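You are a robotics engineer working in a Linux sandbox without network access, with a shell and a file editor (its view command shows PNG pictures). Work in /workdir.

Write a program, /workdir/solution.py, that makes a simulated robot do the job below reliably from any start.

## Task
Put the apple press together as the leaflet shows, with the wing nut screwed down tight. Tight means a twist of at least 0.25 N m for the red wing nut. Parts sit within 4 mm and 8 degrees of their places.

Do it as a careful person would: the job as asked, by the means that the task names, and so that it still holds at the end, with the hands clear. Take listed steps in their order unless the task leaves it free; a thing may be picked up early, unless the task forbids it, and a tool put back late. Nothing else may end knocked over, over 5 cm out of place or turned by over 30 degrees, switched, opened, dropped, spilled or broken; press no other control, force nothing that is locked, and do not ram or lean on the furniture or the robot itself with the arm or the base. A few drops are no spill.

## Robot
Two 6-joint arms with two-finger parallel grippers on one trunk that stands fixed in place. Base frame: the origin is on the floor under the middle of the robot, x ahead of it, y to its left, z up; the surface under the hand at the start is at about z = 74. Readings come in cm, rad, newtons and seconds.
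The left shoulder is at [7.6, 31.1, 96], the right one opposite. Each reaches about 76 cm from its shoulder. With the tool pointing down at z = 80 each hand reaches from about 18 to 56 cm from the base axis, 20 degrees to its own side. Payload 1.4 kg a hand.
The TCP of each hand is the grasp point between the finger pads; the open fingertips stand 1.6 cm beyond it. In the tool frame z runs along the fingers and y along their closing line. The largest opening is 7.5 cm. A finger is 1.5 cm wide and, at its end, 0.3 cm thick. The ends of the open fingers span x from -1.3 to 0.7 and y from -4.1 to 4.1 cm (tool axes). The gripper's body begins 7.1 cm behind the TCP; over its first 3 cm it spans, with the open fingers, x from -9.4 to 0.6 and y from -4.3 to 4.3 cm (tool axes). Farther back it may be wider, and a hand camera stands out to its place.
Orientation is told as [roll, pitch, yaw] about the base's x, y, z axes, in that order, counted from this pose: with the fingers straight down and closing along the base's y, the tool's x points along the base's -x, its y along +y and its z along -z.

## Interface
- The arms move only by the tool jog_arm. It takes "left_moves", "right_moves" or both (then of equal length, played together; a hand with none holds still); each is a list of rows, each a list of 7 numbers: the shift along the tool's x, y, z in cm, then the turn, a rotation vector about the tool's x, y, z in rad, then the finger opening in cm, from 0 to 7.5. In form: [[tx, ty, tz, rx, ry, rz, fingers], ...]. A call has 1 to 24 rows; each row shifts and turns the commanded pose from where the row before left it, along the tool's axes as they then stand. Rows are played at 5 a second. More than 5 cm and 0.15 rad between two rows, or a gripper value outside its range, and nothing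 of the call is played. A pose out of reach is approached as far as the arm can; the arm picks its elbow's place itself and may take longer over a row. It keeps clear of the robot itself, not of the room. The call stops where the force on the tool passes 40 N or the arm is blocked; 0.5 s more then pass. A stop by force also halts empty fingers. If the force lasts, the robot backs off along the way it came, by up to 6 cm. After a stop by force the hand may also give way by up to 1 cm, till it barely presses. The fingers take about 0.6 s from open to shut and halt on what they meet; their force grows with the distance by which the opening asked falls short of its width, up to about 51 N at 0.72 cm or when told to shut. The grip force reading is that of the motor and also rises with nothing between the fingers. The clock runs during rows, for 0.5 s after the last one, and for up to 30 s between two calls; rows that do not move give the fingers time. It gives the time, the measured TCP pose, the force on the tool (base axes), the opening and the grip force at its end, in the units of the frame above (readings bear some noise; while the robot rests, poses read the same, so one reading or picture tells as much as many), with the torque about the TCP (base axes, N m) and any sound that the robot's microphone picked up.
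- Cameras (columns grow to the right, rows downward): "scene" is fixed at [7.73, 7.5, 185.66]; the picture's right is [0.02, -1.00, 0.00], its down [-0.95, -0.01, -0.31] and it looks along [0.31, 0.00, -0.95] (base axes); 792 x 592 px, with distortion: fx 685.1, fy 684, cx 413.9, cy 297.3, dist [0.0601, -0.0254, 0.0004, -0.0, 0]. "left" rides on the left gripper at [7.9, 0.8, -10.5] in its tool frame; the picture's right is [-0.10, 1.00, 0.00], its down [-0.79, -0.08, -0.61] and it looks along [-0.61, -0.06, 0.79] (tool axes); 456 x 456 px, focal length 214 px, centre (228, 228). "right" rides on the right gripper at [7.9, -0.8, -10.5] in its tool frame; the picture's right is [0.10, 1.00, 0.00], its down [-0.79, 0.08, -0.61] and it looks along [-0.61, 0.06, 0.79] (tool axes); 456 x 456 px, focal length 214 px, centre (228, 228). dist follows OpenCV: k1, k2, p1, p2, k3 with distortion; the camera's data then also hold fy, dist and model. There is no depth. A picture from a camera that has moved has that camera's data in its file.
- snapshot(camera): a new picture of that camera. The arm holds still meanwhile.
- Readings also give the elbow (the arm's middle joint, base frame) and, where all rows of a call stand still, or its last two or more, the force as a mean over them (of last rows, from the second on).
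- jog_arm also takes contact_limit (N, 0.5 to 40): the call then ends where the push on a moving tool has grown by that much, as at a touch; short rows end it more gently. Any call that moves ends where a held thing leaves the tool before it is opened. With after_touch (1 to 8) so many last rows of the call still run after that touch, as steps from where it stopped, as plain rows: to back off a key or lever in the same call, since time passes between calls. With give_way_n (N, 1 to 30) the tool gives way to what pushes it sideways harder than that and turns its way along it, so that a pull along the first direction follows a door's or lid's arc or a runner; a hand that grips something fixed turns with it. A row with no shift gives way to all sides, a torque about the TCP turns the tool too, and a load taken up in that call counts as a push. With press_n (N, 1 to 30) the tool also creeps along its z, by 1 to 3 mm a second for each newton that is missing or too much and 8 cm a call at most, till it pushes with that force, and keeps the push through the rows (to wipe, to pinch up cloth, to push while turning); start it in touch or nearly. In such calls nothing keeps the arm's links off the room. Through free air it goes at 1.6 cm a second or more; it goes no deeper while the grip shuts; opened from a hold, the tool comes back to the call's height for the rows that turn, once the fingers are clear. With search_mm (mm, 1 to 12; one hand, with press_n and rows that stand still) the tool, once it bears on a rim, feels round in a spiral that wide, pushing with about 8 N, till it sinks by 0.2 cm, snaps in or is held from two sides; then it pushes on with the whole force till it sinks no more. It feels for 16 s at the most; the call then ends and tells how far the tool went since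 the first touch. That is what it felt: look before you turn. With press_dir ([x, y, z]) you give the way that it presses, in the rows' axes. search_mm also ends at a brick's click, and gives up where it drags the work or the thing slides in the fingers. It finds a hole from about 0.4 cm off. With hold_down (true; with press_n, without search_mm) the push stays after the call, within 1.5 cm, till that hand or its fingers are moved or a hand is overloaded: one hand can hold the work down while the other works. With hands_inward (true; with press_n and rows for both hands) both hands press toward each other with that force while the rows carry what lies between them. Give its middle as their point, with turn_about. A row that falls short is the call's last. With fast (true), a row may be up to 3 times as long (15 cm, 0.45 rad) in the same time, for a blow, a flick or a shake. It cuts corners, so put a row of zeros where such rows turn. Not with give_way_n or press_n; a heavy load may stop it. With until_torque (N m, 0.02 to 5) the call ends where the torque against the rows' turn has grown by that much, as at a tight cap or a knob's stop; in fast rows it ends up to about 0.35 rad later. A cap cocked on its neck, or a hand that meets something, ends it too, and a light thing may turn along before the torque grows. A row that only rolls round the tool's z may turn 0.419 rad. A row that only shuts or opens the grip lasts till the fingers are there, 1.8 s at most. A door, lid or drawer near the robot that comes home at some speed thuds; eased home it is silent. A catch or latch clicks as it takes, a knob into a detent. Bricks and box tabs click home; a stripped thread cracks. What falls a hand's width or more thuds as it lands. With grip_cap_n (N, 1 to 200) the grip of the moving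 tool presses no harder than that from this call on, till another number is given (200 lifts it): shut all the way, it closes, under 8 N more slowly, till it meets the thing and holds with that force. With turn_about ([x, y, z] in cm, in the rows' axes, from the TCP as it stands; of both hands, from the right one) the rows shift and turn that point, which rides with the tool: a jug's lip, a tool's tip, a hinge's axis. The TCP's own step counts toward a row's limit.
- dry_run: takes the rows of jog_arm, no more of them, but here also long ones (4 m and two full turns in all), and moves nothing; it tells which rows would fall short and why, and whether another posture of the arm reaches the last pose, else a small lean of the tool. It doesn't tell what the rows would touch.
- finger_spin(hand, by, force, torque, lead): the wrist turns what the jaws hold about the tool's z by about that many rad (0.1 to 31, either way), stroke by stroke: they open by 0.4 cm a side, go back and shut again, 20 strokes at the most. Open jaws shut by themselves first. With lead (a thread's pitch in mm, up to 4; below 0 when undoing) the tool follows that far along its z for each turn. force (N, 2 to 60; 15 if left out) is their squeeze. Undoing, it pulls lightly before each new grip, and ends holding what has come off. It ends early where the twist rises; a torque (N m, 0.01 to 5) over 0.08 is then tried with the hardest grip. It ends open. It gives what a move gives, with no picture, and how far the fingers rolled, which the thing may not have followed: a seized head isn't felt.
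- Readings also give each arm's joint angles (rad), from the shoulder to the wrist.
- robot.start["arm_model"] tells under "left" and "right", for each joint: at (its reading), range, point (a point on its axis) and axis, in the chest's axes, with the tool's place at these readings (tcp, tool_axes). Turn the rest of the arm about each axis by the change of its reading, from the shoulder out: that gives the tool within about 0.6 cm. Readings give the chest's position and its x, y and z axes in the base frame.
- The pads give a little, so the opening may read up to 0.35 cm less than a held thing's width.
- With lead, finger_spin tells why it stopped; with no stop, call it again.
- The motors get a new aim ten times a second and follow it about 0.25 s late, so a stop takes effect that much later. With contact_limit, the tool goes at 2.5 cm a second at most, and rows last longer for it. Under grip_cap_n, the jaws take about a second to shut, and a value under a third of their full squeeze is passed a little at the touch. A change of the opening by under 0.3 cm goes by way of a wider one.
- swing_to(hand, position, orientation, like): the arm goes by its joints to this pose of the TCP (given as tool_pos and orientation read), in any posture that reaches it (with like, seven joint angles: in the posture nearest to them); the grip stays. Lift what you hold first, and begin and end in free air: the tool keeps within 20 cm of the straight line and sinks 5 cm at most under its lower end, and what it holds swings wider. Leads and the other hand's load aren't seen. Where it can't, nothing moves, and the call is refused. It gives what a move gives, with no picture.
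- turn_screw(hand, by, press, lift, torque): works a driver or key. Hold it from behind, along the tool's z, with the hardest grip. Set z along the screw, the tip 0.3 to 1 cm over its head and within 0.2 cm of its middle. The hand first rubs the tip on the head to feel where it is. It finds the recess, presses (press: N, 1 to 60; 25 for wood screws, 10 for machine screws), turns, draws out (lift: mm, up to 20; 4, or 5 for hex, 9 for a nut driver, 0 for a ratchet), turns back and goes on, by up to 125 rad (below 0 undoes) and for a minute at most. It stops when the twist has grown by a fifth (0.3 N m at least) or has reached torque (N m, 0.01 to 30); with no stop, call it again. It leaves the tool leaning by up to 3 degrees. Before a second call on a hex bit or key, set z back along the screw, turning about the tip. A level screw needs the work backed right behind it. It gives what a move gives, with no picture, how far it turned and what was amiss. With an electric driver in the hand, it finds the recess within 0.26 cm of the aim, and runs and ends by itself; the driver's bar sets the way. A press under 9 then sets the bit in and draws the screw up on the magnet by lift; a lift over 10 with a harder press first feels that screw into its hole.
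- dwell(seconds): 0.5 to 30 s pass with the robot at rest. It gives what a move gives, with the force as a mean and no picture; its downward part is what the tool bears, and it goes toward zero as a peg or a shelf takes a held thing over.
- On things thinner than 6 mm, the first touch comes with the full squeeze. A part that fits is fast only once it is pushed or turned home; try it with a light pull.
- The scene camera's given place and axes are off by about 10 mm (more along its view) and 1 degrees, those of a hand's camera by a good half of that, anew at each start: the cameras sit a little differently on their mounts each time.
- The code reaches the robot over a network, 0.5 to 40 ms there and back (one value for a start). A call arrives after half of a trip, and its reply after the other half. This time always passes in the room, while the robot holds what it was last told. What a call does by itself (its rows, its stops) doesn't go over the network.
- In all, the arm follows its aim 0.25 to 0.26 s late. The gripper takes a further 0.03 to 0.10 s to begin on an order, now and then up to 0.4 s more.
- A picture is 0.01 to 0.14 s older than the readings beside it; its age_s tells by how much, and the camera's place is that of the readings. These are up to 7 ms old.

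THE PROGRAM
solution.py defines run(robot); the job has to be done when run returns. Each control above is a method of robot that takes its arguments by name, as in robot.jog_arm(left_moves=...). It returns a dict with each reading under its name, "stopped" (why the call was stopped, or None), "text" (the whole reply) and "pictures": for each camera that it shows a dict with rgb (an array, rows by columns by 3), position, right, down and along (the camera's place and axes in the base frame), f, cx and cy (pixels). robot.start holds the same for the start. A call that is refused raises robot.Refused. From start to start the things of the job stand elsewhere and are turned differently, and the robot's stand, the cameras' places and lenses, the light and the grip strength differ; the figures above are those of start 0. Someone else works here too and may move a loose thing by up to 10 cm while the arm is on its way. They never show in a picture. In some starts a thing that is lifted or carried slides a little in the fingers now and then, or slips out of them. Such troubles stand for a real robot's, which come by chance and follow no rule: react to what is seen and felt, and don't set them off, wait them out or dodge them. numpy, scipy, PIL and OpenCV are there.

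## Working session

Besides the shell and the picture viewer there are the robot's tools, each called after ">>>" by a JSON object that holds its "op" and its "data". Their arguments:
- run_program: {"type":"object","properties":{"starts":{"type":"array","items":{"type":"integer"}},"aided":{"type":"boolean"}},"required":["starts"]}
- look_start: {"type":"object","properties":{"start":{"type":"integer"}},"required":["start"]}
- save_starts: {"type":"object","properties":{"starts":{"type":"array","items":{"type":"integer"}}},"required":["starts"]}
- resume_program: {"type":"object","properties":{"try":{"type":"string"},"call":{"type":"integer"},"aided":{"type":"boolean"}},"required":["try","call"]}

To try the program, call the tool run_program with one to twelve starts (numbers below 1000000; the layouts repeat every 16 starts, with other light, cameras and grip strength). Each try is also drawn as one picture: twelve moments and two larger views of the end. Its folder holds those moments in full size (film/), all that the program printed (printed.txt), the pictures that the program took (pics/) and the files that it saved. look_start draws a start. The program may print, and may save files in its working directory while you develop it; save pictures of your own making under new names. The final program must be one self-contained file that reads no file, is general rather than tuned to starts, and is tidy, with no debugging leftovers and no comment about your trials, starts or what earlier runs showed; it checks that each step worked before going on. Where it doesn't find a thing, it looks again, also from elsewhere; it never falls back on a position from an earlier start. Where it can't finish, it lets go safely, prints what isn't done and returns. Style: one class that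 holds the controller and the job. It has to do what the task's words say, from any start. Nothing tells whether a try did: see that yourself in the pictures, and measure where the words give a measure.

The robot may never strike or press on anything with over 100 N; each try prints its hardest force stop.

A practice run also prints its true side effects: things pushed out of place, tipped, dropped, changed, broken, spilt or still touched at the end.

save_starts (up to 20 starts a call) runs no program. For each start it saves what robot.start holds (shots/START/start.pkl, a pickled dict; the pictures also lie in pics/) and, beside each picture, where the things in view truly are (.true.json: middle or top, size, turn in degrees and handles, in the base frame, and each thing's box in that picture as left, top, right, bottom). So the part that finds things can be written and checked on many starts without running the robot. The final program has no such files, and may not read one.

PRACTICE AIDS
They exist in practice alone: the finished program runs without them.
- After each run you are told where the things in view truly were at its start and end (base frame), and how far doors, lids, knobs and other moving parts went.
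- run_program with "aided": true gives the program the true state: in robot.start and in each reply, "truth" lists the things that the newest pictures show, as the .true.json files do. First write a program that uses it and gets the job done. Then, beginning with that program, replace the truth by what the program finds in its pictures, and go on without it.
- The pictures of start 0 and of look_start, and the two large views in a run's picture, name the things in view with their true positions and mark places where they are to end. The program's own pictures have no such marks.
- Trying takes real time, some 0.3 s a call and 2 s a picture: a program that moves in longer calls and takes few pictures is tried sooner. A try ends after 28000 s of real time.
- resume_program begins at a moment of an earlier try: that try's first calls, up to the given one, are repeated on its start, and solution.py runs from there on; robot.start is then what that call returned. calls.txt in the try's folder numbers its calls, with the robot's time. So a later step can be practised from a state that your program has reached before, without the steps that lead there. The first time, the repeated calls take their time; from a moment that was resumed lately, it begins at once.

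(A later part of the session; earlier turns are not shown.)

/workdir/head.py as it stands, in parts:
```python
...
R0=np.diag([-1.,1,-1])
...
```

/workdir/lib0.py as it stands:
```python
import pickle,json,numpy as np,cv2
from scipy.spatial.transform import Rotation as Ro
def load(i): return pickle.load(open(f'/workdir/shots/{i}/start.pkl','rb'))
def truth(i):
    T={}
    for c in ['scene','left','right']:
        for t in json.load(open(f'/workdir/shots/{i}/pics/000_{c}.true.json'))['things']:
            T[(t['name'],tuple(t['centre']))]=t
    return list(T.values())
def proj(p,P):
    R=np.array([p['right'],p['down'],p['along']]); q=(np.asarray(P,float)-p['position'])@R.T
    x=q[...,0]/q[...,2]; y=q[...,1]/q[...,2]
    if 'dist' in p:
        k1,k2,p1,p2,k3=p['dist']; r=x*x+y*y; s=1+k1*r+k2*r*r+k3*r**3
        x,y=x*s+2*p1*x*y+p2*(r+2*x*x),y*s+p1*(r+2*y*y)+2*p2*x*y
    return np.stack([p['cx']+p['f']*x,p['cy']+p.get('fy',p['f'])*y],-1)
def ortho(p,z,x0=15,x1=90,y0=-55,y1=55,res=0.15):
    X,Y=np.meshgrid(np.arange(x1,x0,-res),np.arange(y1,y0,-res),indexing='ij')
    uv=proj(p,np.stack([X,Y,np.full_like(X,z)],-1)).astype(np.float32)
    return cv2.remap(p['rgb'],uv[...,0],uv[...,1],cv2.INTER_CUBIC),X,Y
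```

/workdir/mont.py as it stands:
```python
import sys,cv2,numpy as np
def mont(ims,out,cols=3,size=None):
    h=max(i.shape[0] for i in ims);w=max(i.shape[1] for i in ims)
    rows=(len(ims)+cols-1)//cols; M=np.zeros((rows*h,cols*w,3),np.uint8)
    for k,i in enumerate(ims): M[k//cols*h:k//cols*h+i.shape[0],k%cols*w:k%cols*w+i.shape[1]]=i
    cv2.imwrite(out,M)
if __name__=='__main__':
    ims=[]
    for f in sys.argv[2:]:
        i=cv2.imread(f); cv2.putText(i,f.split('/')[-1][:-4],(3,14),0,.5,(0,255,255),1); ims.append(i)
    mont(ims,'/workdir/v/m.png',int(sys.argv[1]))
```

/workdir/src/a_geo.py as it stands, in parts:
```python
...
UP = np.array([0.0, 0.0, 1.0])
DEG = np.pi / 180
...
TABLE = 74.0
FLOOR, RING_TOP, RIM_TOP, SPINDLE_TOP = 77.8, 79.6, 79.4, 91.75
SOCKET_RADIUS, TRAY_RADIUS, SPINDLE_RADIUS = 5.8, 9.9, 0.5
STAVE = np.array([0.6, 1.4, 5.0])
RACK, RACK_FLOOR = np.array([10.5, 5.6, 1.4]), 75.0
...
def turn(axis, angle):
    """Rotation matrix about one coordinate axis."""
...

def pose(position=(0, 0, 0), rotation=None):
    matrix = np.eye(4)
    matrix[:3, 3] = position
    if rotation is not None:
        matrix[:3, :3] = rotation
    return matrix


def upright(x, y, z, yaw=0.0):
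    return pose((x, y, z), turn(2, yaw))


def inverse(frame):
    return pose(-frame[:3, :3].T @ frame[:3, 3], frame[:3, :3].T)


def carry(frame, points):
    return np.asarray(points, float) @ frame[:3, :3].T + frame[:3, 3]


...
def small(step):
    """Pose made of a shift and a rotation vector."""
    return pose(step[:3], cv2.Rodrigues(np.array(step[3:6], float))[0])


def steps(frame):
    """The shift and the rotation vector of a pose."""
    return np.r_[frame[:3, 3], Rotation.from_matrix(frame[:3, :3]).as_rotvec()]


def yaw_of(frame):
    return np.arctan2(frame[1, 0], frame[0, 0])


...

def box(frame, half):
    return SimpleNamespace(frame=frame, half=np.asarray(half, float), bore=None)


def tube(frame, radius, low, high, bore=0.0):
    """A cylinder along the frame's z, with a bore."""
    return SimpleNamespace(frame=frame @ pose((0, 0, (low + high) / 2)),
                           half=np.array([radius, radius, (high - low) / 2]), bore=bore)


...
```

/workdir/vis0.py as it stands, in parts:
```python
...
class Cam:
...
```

```bash
cd /workdir
cat > c1.py <<'E'
from vis0 import *
D={}
for i in range(16):
  s=load(i)
  for cam in('scene','right','left'):
    p=s['pictures'][cam]; im=p['rgb'].astype(float)
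    o,X,Y=ortho(p,74,x0=35,x1=62,y0=-45,y1=45,res=.5); o=o.reshape(-1,3).astype(float); o=o[(o.min(1)>35)]
    if len(o)<1000: continue
    tab=np.median(o,0); f=lambda c:np.array([np.log((c[0]+4)/(c[1]+4)),np.log((c[2]+4)/(c[1]+4)),np.log(c[1]+4)])
    D.setdefault('table '+cam[0],[]).append(f(tab))
    for t in json.load(open(f'shots/{i}/pics/000_{cam}.true.json'))['things']:
        if 'box' not in t: continue
        b=t['box']; c=im[b[1]:b[3],b[0]:b[2]]
        if min(c.shape[:2])<8 or (c.max(2)<45).mean()>.25: continue
        yy,xx=np.mgrid[-1:1:c.shape[0]*1j,-1:1:c.shape[1]*1j]; r=np.hypot(xx,yy)
        m={'steel hoop':(r>.72)&(r<.9),'beech stave':r<.4,'red wing nut':c[...,0]>2*c[...,1]}.get(t['name'],(r>.55)&(r<.8))
        if m.sum()>5: D.setdefault(t['name'],[]).append(f(np.median(c[m],0))-f(tab))
for k,v in D.items(): print('%22s'%k,len(v),np.percentile(v,[3,25,50,75,97],axis=0).T.round(2).tolist())
for i in (10,3,4):
  s=load(i)
  for h in('left','right'):
    c=Cam(s['pictures'][h]);p=np.array(s[h+'_tool_pos']);R=Ro.from_euler('xyz',s[h+'_orientation']).as_matrix()@R0;print(i,h,R.T@(c.c-p), R.T@(c.c-s['arm_model'][h]['tcp']-[0,0,96]))
E
python3 c1.py
```

```text
               table s 16 [[0.06, 0.09, 0.13, 0.16, 0.2], [-0.33, -0.29, -0.27, -0.23, -0.17], [4.4, 4.45, 4.52, 4.64, 4.74]]
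           beech stave 282 [[0.07, 0.11, 0.14, 0.22, 0.29], [-1.55, -0.93, -0.45, -0.27, -0.14], [-0.54, -0.25, 0.03, 0.29, 0.57]]
            steel hoop 24 [[-0.12, -0.1, -0.08, -0.02, 0.04], [-0.21, -0.04, -0.0, 0.04, 0.09], [-0.57, -0.28, -0.13, 0.04, 0.12]]
  round pressing plate 35 [[0.1, 0.3, 0.32, 0.33, 0.35], [-1.42, -1.07, -1.0, -0.84, -0.56], [-0.51, -0.32, -0.25, -0.19, -0.1]]
          spacer block 62 [[0.29, 0.31, 0.33, 0.35, 0.38], [-1.69, -1.3, -1.2, -1.03, -0.65], [-0.51, -0.26, -0.14, -0.03, 0.06]]
   brass thrust collar 34 [[0.11, 0.12, 0.14, 0.16, 0.2], [-2.11, -1.97, -1.83, -1.35, -0.94], [-0.72, -0.24, -0.12, -0.07, 0.41]]
               table r 16 [[0.07, 0.12, 0.14, 0.16, 0.17], [-0.33, -0.29, -0.25, -0.22, -0.17], [4.38, 4.52, 4.56, 4.63, 4.74]]
          red wing nut 29 [[1.4, 1.44, 1.54, 1.76, 1.98], [-0.48, -0.35, -0.22, 0.02, 0.26], [-2.29, -1.8, -1.57, -1.44, -1.19]]
               table l 16 [[0.1, 0.12, 0.13, 0.17, 0.22], [-0.4, -0.32, -0.28, -0.25, -0.17], [4.38, 4.48, 4.56, 4.62, 4.7]]
           stave stand 2 [[0.21, 0.21, 0.22, 0.23, 0.24], [-1.1, -1.04, -0.97, -0.91, -0.85], [-0.35, -0.3, -0.24, -0.18, -0.13]]
10 left [  7.988   0.706 -10.515] [  7.988   0.686 -10.525]
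10 right [  7.971  -0.718 -10.492] [  7.971  -0.708 -10.482]
3 left [  7.858   0.736 -10.546] [  7.858   0.755 -10.516]
3 right [  7.963  -0.852 -10.48 ] [  7.963  -0.833 -10.5  ]
4 left [  7.998   0.826 -10.525] [  7.998   0.826 -10.515]
4 right [  7.86   -0.702 -10.503] [  7.86   -0.692 -10.513]
```

```bash
cd /workdir; python3 - <<'E'
s=open('src/a_geo.py').read()
s=s.replace('''def box(frame, half):
    return SimpleNamespace(frame=frame, half=np.asarray(half, float), bore=None)


def tube(frame, radius, low, high, bore=0.0):
    """A cylinder along the frame's z, with a bore."""
    return SimpleNamespace(frame=frame @ pose((0, 0, (low + high) / 2)),
                           half=np.array([radius, radius, (high - low) / 2]), bore=bore)
''','''def box(frame, half, tint=(0, 0, 0)):
    """A box. Its tint is a mix of red, green and blue that is higher on it than around it."""
    return SimpleNamespace(frame=frame, half=np.asarray(half, float), bore=None, tint=tint)


def tube(frame, radius, low, high, bore=0.0, tint=(0, 0, 0)):
    """A cylinder along the frame's z, with a bore."""
    return SimpleNamespace(frame=frame @ pose((0, 0, (low + high) / 2)),
                           half=np.array([radius, radius, (high - low) / 2]), bore=bore, tint=tint)


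def put(frame, solids):
    return [SimpleNamespace(**{**vars(solid), "frame": frame @ solid.frame}) for solid in solids]
''')
open('src/a_geo.py','w').write(s)
E
cat > src/b_vis.py <<'E'


# ---------------------------------------------------------------- pictures

def view_of(picture):
    left, _, right = np.linalg.svd(np.array([picture["right"], picture["down"], picture["along"]]).T)
    given = pose(picture["position"], left @ right)
    return SimpleNamespace(given=given, frame=given, rgb=np.asarray(picture["rgb"], np.float32)[..., :3],
                           focal=np.array([picture["f"], picture.get("fy", picture["f"])]),
                           centre=np.array([picture["cx"], picture["cy"]]) - 0.5, dist=picture.get("dist"))


def project(view, points):
    local = (points - view.frame[:3, 3]) @ view.frame[:3, :3]
    flat = np.clip(local[..., :2] / np.maximum(local[..., 2:], 1e-3), -3, 3)
    if view.dist is not None:
        k1, k2, p1, p2, k3 = view.dist
        x, y = flat[..., 0], flat[..., 1]
        r = np.minimum(x * x + y * y, 1.5)
        scale = 1 + r * (k1 + r * (k2 + r * k3))
        flat = np.stack([x * scale + 2 * p1 * x * y + p2 * (r + 2 * x * x),
                         y * scale + p1 * (r + 2 * y * y) + 2 * p2 * x * y], -1)
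    return view.centre + view.focal * flat


def in_picture(view, pixels, border=4):
    return ((pixels > border) & (pixels < np.array(view.rgb.shape[1::-1]) - 1 - border)).all(-1)


def sample(image, pixels):
    pixels = pixels.astype(np.float32)
    return cv2.remap(image, pixels[..., 0], pixels[..., 1], cv2.INTER_CUBIC, borderMode=cv2.BORDER_REPLICATE)


def hides(solid, eye, points, margin=0.1):
    """Which points the solid hides from the eye."""
    start = carry(inverse(solid.frame), eye)
    ray = (points - eye) @ solid.frame[:3, :3]
    near, far = np.zeros(len(ray)), 1 - 0.1 / np.linalg.norm(ray, axis=1)
    if solid.bore is None:
        planes = getattr(solid, "planes", np.c_[np.vstack([np.eye(3), -np.eye(3)]), -np.tile(solid.half, 2)])
    else:
        planes = np.array([[0, 0, 1, -solid.half[2]], [0, 0, -1, -solid.half[2]]])
        a, b = (ray[:, :2] ** 2).sum(1) + 1e-9, ray[:, :2] @ start[:2]
        square = b * b - a * (start[:2] @ start[:2] - (solid.half[0] + margin) ** 2)
        root = np.sqrt(np.maximum(square, 0))
        near, far = np.maximum(near, (-b - root) / a), np.minimum(far, (root - b) / a)
    rate = ray @ planes[:, :3].T
    crossing = (margin - planes[:, :3] @ start - planes[:, 3]) / np.where(np.abs(rate) < 1e-9, 1e-9, rate)
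    near = np.maximum(near, np.where(rate <= -1e-9, crossing, -np.inf).max(1))
    far = np.minimum(far, np.where(rate > -1e-9, crossing, np.inf).min(1))
    hit = near < far
    if solid.bore:
        ends = [np.linalg.norm(start[:2] + t[:, None] * ray[:, :2], axis=1) for t in (near, far)]
        hit &= np.maximum(*ends) > solid.bore - margin
    return hit


def hidden(solids, eye, points, margin=0.1):
    covered = np.zeros(len(points), bool)
    for solid in solids:
        covered |= hides(solid, eye, points, margin)
    return covered


def hand_screens(frame, opening):
    """The parts of a hand that stand in its own camera's way."""
    screens = [box(frame @ pose((-4.3, 0, -7.9)), (5.3, 4.4 + opening / 4, 1.9)),
               tube(frame @ pose((-4.3, 0, 0)), 3.2, -20, -8)]
    for side in (1, -1):
        finger = box(frame @ pose((0, side * opening / 2, 0)), (0, 0, 0))
        finger.planes = np.array([[1, 0, 0.06, -1.0], [0, -side, 0, 0], [0, 0, 1, -1.6], [0, 0, -1, -7],
                                  [-0.81, 0, 0.586, -1.32], [0, 0.95 * side, 0.3, -0.85]])
        screens.append(finger)
    return screens


# An edge sample is a row of: point, tangent, way into the thing, tint (all zero: any change of colour).

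def line_edges(start, end, inward, tint, spacing):
    start, end = np.asarray(start, float), np.asarray(end, float)
    length = np.linalg.norm(end - start)
    count = max(3, int(length / spacing))
    along = np.linspace(0.22, length - 0.22, count)[:, None] / length
    return np.c_[start + along * (end - start), np.tile(np.r_[(end - start) / length, inward, tint], (count, 1))]


def circle_edges(radius, z, inward, tint, spacing):
    angle = np.linspace(0, 2 * np.pi, max(20, int(2 * np.pi * radius / spacing)), endpoint=False)
    out = np.c_[np.cos(angle), np.sin(angle), 0 * angle]
    return np.c_[radius * out + z * UP, np.cross(UP, out), inward * -out, np.tile(tint, (len(out), 1))]


def box_edges(solid, eye, spacing):
    found, axes = [], np.eye(3)
    for k, a, b in product(range(3), (1, -1), (1, -1)):
        first, second = a * axes[(k + 1) % 3], b * axes[(k + 2) % 3]
        middle = (first + second) * solid.half
        sight = (eye - middle) / np.linalg.norm(eye - middle)
        facing = sorted([sight @ first, sight @ second])
        if facing[1] > 0 and not 0 < facing[0] < 0.12:
            tint = solid.tint if facing[0] <= 0 else (0, 0, 0)
            inward = -(first + second) if facing[0] <= 0 else first - second
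            found.append(line_edges(middle - axes[k] * solid.half, middle + axes[k] * solid.half, inward, tint, spacing))
    return found


def tube_edges(solid, eye, spacing):
    radius, high = solid.half[0], solid.half[2]
    found = []
    for end in (1, -1):
        rim = circle_edges(radius, end * high, 1, solid.tint, spacing)
        wall_seen = ((rim[:, :3] - eye) * rim[:, 6:9]).sum(1) > 0
        face_seen = end * eye[2] > high
        rim[:, 8] = -end
        if face_seen:
            rim[wall_seen, 8], rim[wall_seen, 9:] = end, 0
            if solid.bore:
                found.append(circle_edges(solid.bore, end * high, -1, (0, 0, 0), spacing))
        found.append(rim[wall_seen | face_seen])
    away = np.hypot(eye[0], eye[1])
    if away > radius and high > 0.3:
        for side in (1, -1):
            out = turn(2, np.arctan2(eye[1], eye[0]) + side * np.arccos(radius / away))[:, 0]
            found.append(line_edges(radius * out - high * UP, radius * out + high * UP, -out, solid.tint, spacing))
    return found


def moved_edges(frame, edges):
    rotation = frame[:3, :3].T
    return np.c_[carry(frame, edges[:, :3]), edges[:, 3:6] @ rotation, edges[:, 6:9] @ rotation, edges[:, 9:]]


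def outline(solids, eye, spacing=0.45):
    """Samples of the edges that solids show to the eye."""
    found = []
    for solid in solids:
        maker = box_edges if solid.bore is None else tube_edges
        parts = maker(solid, carry(inverse(solid.frame), eye), spacing)
        edges = moved_edges(solid.frame, np.vstack(parts + [np.zeros((0, 12))]))
        found.append(edges[~hidden([other for other in solids if other is not solid], eye, edges[:, :3], 0.04)])
    return np.vstack(found)


def nudged(frame, step):
    """The frame shifted, and turned about its own origin, in the base's axes."""
    return pose(frame[:3, 3] + step[:3], small(step)[:3, :3] @ frame[:3, :3])


def nudge_between(frame, other):
    return steps(pose(other[:3, 3] - frame[:3, 3], other[:3, :3] @ frame[:3, :3].T))


def traced(view, frame, shape, screens):
    """The visible edges of a shape: pixels, inward normals, tints and how the pixels follow a nudge."""
    eye = view.frame[:3, 3]
    edges = moved_edges(frame, shape(carry(inverse(frame), eye)))
    edges = edges[in_picture(view, project(view, edges[:, :3])) & ~hidden(screens, eye, edges[:, :3], 0.15)]
    points = edges[:, :3]
    pixels = project(view, points)
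    slope = np.stack([project(view, points + 0.01 * axis) - pixels for axis in np.eye(3)], -1) / 0.01
    tangent, inward = (np.einsum("nij,nj->ni", slope, edges[:, k:k + 3]) for k in (3, 6))
    normal = tangent[:, ::-1] * [-1, 1] / (np.linalg.norm(tangent, axis=1, keepdims=True) + 1e-9)
    normal *= np.where((normal * inward).sum(1) < 0, -1, 1)[:, None]
    follow = np.concatenate([slope, np.cross((points - frame[:3, 3])[:, None], slope)], -1)
    return pixels, normal, edges[:, 9:], follow


def edge_offsets(view, pixels, normal, tint, reach):
    """How far along its normal the picture's edge lies from each sample, and how strong it is."""
    ticks = np.arange(-reach - 0.75, reach + 0.76, 0.25)
    line = pixels[:, None] + ticks[:, None] * normal[:, None]
    across = normal[:, None, ::-1] * [-1, 1]
    profile = sum(sample(view.rgb, line + k * across) for k in (-1, 0, 1)) / 3
    change = profile[:, 4:] - profile[:, :-4]
    size = np.linalg.norm(change, axis=2) / np.sqrt(3)
    signed = (change * tint[:, None]).sum(2)
    strength = np.where(tint.any(1)[:, None], np.clip(2 * signed, 0, size), size)
    strength = strength * 100 / (profile.mean((1, 2))[:, None] + 50)
    before, here, after = strength[:, :-2], strength[:, 1:-1], strength[:, 2:]
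    ticks = ticks[3:-3]
    merit = np.where((here > before) & (here >= after), np.sqrt(here) * np.exp(-0.7 * (ticks / reach) ** 2), 0)
    pick = np.arange(len(pixels)), merit.argmax(1)
    bend = np.minimum(before[pick] - 2 * here[pick] + after[pick], -1e-6)
    offset = ticks[pick[1]] + 0.125 * np.clip((before[pick] - after[pick]) / bend, -1, 1)
    return offset, np.where(merit[pick] > 0, here[pick], 0)


def rough_nudges(view, pixels, normal, tint, follow, doubt, random):
    """The nudges within the doubt that lay the samples best on the picture's edges."""
    soft = cv2.GaussianBlur(view.rgb, (0, 0), 1.1)
    scale = 100 / 8 / (cv2.blur(soft.mean(2), (9, 9))[..., None] + 50)
    slopes = np.concatenate([cv2.Sobel(soft, -1, 1, 0) * scale, cv2.Sobel(soft, -1, 0, 1) * scale], 2)
    slopes = (slopes / (np.linalg.norm(slopes, axis=2, keepdims=True) + 4.0)).reshape(-1, 6)
    some = random.permutation(len(pixels))[:160]
    pixels, normal, tint, follow = pixels[some], normal[some].astype(np.float32), tint[some], follow[some]
    signed, tint = tint.any(1), (tint / (np.linalg.norm(tint, axis=1, keepdims=True) + 1e-9)).astype(np.float32)
    root, (rows, columns) = np.linalg.cholesky(doubt), view.rgb.shape[:2]
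    motion = (follow @ root).reshape(-1, 6)

    def merit(draws):
        at = np.rint(pixels + (draws @ motion.T).reshape(len(draws), -1, 2)).astype(np.int32)
        found = slopes[np.clip(at[..., 1], 0, rows - 1) * columns + np.clip(at[..., 0], 0, columns - 1)]
        across = found[..., :3] * normal[:, :1] + found[..., 3:] * normal[:, 1:]
        size = np.sqrt((across**2).sum(2))
        size -= 0.7 * np.sqrt(np.maximum((found**2).sum(2) - size**2, 0))
        agreement = np.where(signed, np.minimum(3 * (across * tint).sum(2), size), size)
        return np.maximum(agreement, -0.1).mean(1) - 0.003 * (draws**2).sum(1)

    spread, axes = np.linalg.eigh(motion.T @ motion / len(pixels))
    spread = np.sqrt(np.maximum(spread, 1e-9))
    count = int(np.clip(12 * np.maximum(spread / 1.2, 1).prod(), 200, 9000))
    draws = np.vstack([np.zeros(6), 1.25 * random.standard_normal((count, 6))])
    merits = np.concatenate([merit(draws[k:k + 1000]) for k in range(0, len(draws), 1000)])
    for keep, width in ((40, 2.0), (24, 1.4), (16, 1.0), (10, 0.7), (6, 0.5)):
        best = np.argsort(-merits)[:keep]
        draws, merits = draws[best], merits[best]
        trials = draws[:, None] + (random.standard_normal((keep, 40, 6)) * np.minimum(0.5, width / spread)) @ axes.T
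        trials[:, 0] = draws
        results = merit(trials.reshape(-1, 6)).reshape(keep, -1)
        draws, merits = trials[np.arange(keep), results.argmax(1)], results.max(1)
    return draws[np.argsort(-merits)[:2]] @ root.T


def fit(view, frame, shape, doubt, screens=()):
    """Finds a shape near a pose whose nudge has the covariance `doubt`.

    Gives the pose, what doubt is left, and the share of the visible samples that lie on an edge.
    """
    best = SimpleNamespace(frame=frame, doubt=doubt, share=0.0, count=0, merit=-np.inf)
    trace = traced(view, frame, shape, screens)
    if len(trace[0]) < 12:
        return best
    firmness = np.linalg.inv(doubt)
    for step in [*rough_nudges(view, *trace, doubt, np.random.default_rng(0)), np.zeros(6)]:
        for reach in (3.0, 2.0, 1.5, 1.25, 1.25):
            pixels, normal, tint, follow = traced(view, nudged(frame, step), shape, screens)
            if len(pixels) < 12:
                break
            offset, strength = edge_offsets(view, pixels, normal, tint, reach)
            slope, change = np.einsum("ni,nij->nj", normal, follow), np.zeros(6)
            for _ in range(4):
                miss = offset - slope @ change
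                weight = 3.0 * strength**2 / (strength**2 + 36) / (1 + (3.0 * miss / reach) ** 2) ** 2
                left = np.linalg.inv(firmness + slope.T @ (weight[:, None] * slope))
                change = left @ (slope.T @ (weight * offset) - firmness @ step)
            step = step + change
        else:
            good = strength**2 / (strength**2 + 9) * np.exp(-((offset - slope @ change) / 0.7) ** 2)
            merit = good.sum() / (len(good) + 20) - 0.003 * step @ firmness @ step
            if merit > best.merit:
                best = SimpleNamespace(frame=nudged(frame, step), doubt=left, share=good.mean(), count=len(good),
                                       merit=merit)
    return best


def spread(shift, lean, axes=np.eye(3)):
    """Covariance of a nudge, from the deviations of its shift and its turn along the given axes."""
    both = np.kron(np.eye(2), axes)
    return both @ np.diag(np.r_[np.broadcast_to(shift, 3), np.broadcast_to(lean, 3)] ** 2) @ both.T


# ---------------------------------------------------------------- the parts

HERE = np.eye(4)
REDDISH, WARM, GREENISH, BRIGHT = (1, 0, 0), (1, 0, -1), (-1, 1, 0), (0.33, 0.33, 0.33)
SOCKETS = [upright(0, 0, 0, np.pi / 2 + k * np.pi / 5) @ pose((SOCKET_RADIUS, 0, FLOOR + STAVE[2] - RING_TOP))
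           for k in range(10)]
RACK_PLACES = [pose((4.2 * column, 3.0 * row, RACK_FLOOR + STAVE[2] - TABLE))
               for row in (-1, 1) for column in range(-2, 3)]
SPINDLE = tube(HERE, SPINDLE_RADIUS, FLOOR - RING_TOP, SPINDLE_TOP - RING_TOP)
BASE_SOLIDS = [tube(HERE, TRAY_RADIUS, TABLE - RING_TOP, 0), box(pose((-11, 0, -1.3)), (1.5, 1.8, 1.1)), SPINDLE]
RACK_SOLID = box(pose((0, 0, RACK[2])), RACK, (0, 1, -1))
LEAFLET = box(pose(rotation=turn(1, 0.46)) @ pose((0, 0, 14.85)), (0.05, 21.0, 14.85), BRIGHT)
SOLIDS = {
    "stave": [box(HERE, STAVE)],
    "hoop": [tube(HERE, 7.2, 0, 1.9, 4.8)],
    "plate": [tube(HERE, 4.5, 0, 1.5, 0.65, WARM), tube(HERE, 1.8, 1.5, 4.3, 0.65, GREENISH)],
    "spacer": [tube(HERE, 2.6, 0, 3.5, 0.65, WARM)],
    "collar": [tube(HERE, 1.8, 0, 1.2, 0.65, (0, 1, -1))],
    "nut": [tube(HERE, 1.25, 0, 1.6, 0.55, (1, -1, 0)),
            *(box(pose((side * 2.1, 0, 1.8)), (0.9, 0.3, 1.2), (1, -1, 0)) for side in (1, -1))],
}


def flat_base_edges():
    """The edges on top of the socket ring and of the tray's rim."""
    wide, side = np.tan(np.pi / 10), []
    for radius, half, way in ((6.8, 6.8 * wide, -1), (4.82, 4.82 * wide, 1), (6.445, 1.44, 1), (5.165, 1.44, -1)):
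        side.append(line_edges((radius, -half, 0), (radius, half, 0), (way, 0, 0), REDDISH, 0.55))
    side += [line_edges((5.25, 1.44 * way, 0), (6.35, 1.44 * way, 0), (0, way, 0), REDDISH, 0.5) for way in (1, -1)]
    ring = [moved_edges(upright(0, 0, 0, yaw_of(socket)), np.vstack(side)) for socket in SOCKETS]
    return np.vstack(ring + [circle_edges(9.5, RIM_TOP - RING_TOP, -1, (0, 1, 0), 0.7)])


FLAT_BASE_EDGES = flat_base_edges()


def base_shape(eye):
    rim = circle_edges(TRAY_RADIUS, RIM_TOP - RING_TOP, 1, GREENISH, 0.5)
    edges = np.vstack([FLAT_BASE_EDGES, rim[((rim[:, :3] - eye) * rim[:, 6:9]).sum(1) < 0]])
    edges = edges[(edges[:, 0] > -9) | (np.abs(edges[:, 1]) > 2.2)]
    return np.vstack([edges[~hides(SPINDLE, eye, edges[:, :3], 0.15)], outline([SPINDLE], eye)])


def shape_of(solids, spacing=0.45):
    return lambda eye: outline(solids, eye, spacing)
E
cat > dbg.py <<'E'
def overlay(view,items,z=3,crop=None,name=None):
    "items: (frame,shape,screens)"
    im=cv2.resize(np.clip(255*(view.rgb/255)**.8,0,255).astype(np.uint8)[...,::-1],None,fx=z,fy=z,interpolation=cv2.INTER_CUBIC)
    A=[]
    for frame,shape,screens in items:
        px,n,t,_=traced(view,frame,shape,screens)
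        if not len(px): continue
        o,s=edge_offsets(view,px,n,t,1.25); A.append(px)
        for p,oo,ss in zip(px,o,s):
            cv2.circle(im,tuple(((p+.5)*z*8-4).astype(int).tolist()),7,(0,255,0) if abs(oo)<.6 and ss>3 else (255,0,255),-1,cv2.LINE_AA,3)
    if crop and A:
        A=np.vstack(A);c=((A.min(0)+A.max(0))/2*z).astype(int); c=np.clip(c,crop//2,np.array(im.shape[1::-1])-crop//2); im=im[c[1]-crop//2:c[1]+crop//2,c[0]-crop//2:c[0]+crop//2].copy()
    if name: cv2.putText(im,name,(3,16),0,.5,(0,255,255),1)
    return im
E
cat > t1.py <<'E'
for f in('src/a_geo.py','src/b_vis.py','dbg.py'): exec(open(f).read())
import pickle,time
from mont import mont
from lib0 import truth
np.set_printoptions(suppress=True,precision=2,linewidth=200)
L=[l for l in pickle.load(open('runs/005_start10/log.pkl','rb')) if l['tag']=='base']
ims=[];rk=upright(34.1,22.55,74,-89*DEG);rs=[RACK_SOLID]+[box(p,STAVE) for p in RACK_PLACES]
for k,l in enumerate(L[::2]):
    v=view_of(l['pic']);t=time.time()
    h=l['cam'];T=pose(l['read'][h+'_tool_pos'],Rotation.from_euler('xyz',l['read'][h+'_orientation']).as_matrix()@np.diag([-1,1,-1]));sc=hand_screens(T,7.5)
    r=fit(v,upright(46,-2,79.6),base_shape,spread((2,2,1),(.04,.04,.06)),sc)
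    print(k,nudge_between(upright(44.5,-3.5,79.6),r.frame)*[1,1,1,57,57,57],round(r.share,2),r.count,np.sqrt(np.diag(r.doubt))*[10,10,10,57,57,57],round(time.time()-t,2))
    v.frame=upright(44.5,-3.5,79.6)@inverse(r.frame)@v.frame; sc=hand_screens(v.frame@inverse(v.given)@T,7.5)
    if k in(0,2,4,9):
        it=[(upright(44.5,-3.5,79.6),base_shape,sc)]
        r=fit(v,rk,shape_of(rs),spread((1,1,.2),(.01,.01,.06)),sc);print('  rack',nudge_between(rk,r.frame),r.share,r.count);it.append((r.frame,shape_of(rs),sc))
        for t in truth(10):
            n=[a for a in SOLIDS if a in t['name'] and a!='stave']
            if n:
                f=upright(*t['centre'][:2],74,t['yaw']*DEG);sh=shape_of(SOLIDS[n[0]]);r=fit(v,f,sh,spread((1,1,.1),(.01,.01,.06)),sc)
                if r.count: print('  ',n,nudge_between(f,r.frame),round(r.share,2),r.count);it.append((r.frame,sh,sc))
        ims.append(overlay(v,it,z=2)[:560])
mont(ims,'v/m.png',2)
E
python3 t1.py
```

```text
0 [ 0.31 -0.26 -0.43  1.04  0.2  -0.25] 0.88 526 [0.08 0.07 0.16 0.09 0.09 0.1 ] 0.25
  rack [-0.04 -0.03 -0.01  0.    0.    0.01] 0.7338045447872896 419
   ['hoop'] [ 0.16  0.12 -0.02 -0.01 -0.   -0.  ] 0.81 144
   ['spacer'] [ 0.02 -0.01  0.01 -0.    0.    0.  ] 0.83 86
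   ['collar'] [ 0.04  0.05 -0.02 -0.    0.    0.  ] 0.8 63
1 [ 0.28 -0.55 -0.34  0.92  0.18 -0.37] 0.88 532 [0.08 0.06 0.14 0.08 0.09 0.1 ] 0.26
2 [ 0.4  -0.3  -0.42  1.1   0.23 -0.45] 0.89 517 [0.09 0.08 0.2  0.1  0.11 0.11] 0.18
  rack [-0.06  0.08 -0.06  0.   -0.    0.01] 0.7826004015225144 478
   ['hoop'] [-0.05  0.06  0.    0.    0.   -0.  ] 0.49 45
   ['spacer'] [ 0.02 -0.    0.01  0.    0.   -0.  ] 0.83 86
3 [ 0.41 -0.46 -0.35  0.97  0.29 -0.29] 0.88 530 [0.09 0.05 0.13 0.08 0.08 0.09] 0.26
4 [ 0.66  0.26 -0.24  1.44  0.21  0.04] 0.89 522 [0.06 0.08 0.17 0.1  0.08 0.1 ] 0.26
  rack [-0.01  0.09  0.    0.   -0.    0.  ] 0.4956028724172028 80
   ['hoop'] [ 0.04  0.25 -0.12 -0.01  0.01 -0.  ] 0.78 220
   ['collar'] [ 0.05  0.09 -0.01 -0.    0.   -0.  ] 0.78 63
5 [ 0.84  0.4  -0.19  1.5   0.03 -0.31] 0.89 523 [0.05 0.08 0.14 0.09 0.07 0.09] 0.26
6 [ 0.06 -0.44 -0.33  0.83  0.29 -0.09] 0.87 530 [0.09 0.05 0.14 0.07 0.08 0.1 ] 0.24
7 [-0.15 -0.47  0.63 -1.93 -0.83  0.75] 0.88 511 [0.13 0.07 0.16 0.08 0.09 0.11] 0.22
8 [-0.05 -0.43  0.62 -2.04 -0.41  0.57] 0.91 525 [0.07 0.09 0.15 0.08 0.07 0.1 ] 0.25
9 [-0.13 -0.5   0.6  -1.99 -0.79  0.6 ] 0.89 525 [0.1  0.07 0.14 0.08 0.08 0.11] 0.24
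  rack [-0.04  0.04  0.03 -0.   -0.01  0.  ] 0.8744135296538226 22
   ['hoop'] [-0.01  0.21  0.   -0.    0.   -0.  ] 0.62 43
   ['plate'] [ 0.03 -0.08  0.05 -0.   -0.    0.  ] 0.59 156
   ['spacer'] [ 0.1  -0.15  0.   -0.   -0.    0.  ] 0.82 31
   ['collar'] [ 0.03  0.04  0.    0.   -0.   -0.  ] 0.9 62
   ['nut'] [ 0.16 -0.22  0.    0.    0.   -0.01] 0.64 47
10 [-0.06 -0.4   0.54 -1.82 -0.18  0.47] 0.91 518 [0.06 0.08 0.13 0.08 0.07 0.1 ] 0.25
11 [-0.31 -0.73  0.58 -1.98 -1.12  0.44] 0.89 526 [0.09 0.05 0.12 0.07 0.08 0.1 ] 0.26
12 [-0.14 -0.56  0.64 -2.12 -0.73  0.63] 0.9 524 [0.09 0.07 0.14 0.07 0.08 0.1 ] 0.26
13 [-0.29 -0.93  0.5  -1.94 -1.36  0.21] 0.89 525 [0.12 0.05 0.13 0.07 0.08 0.1 ] 0.23
```

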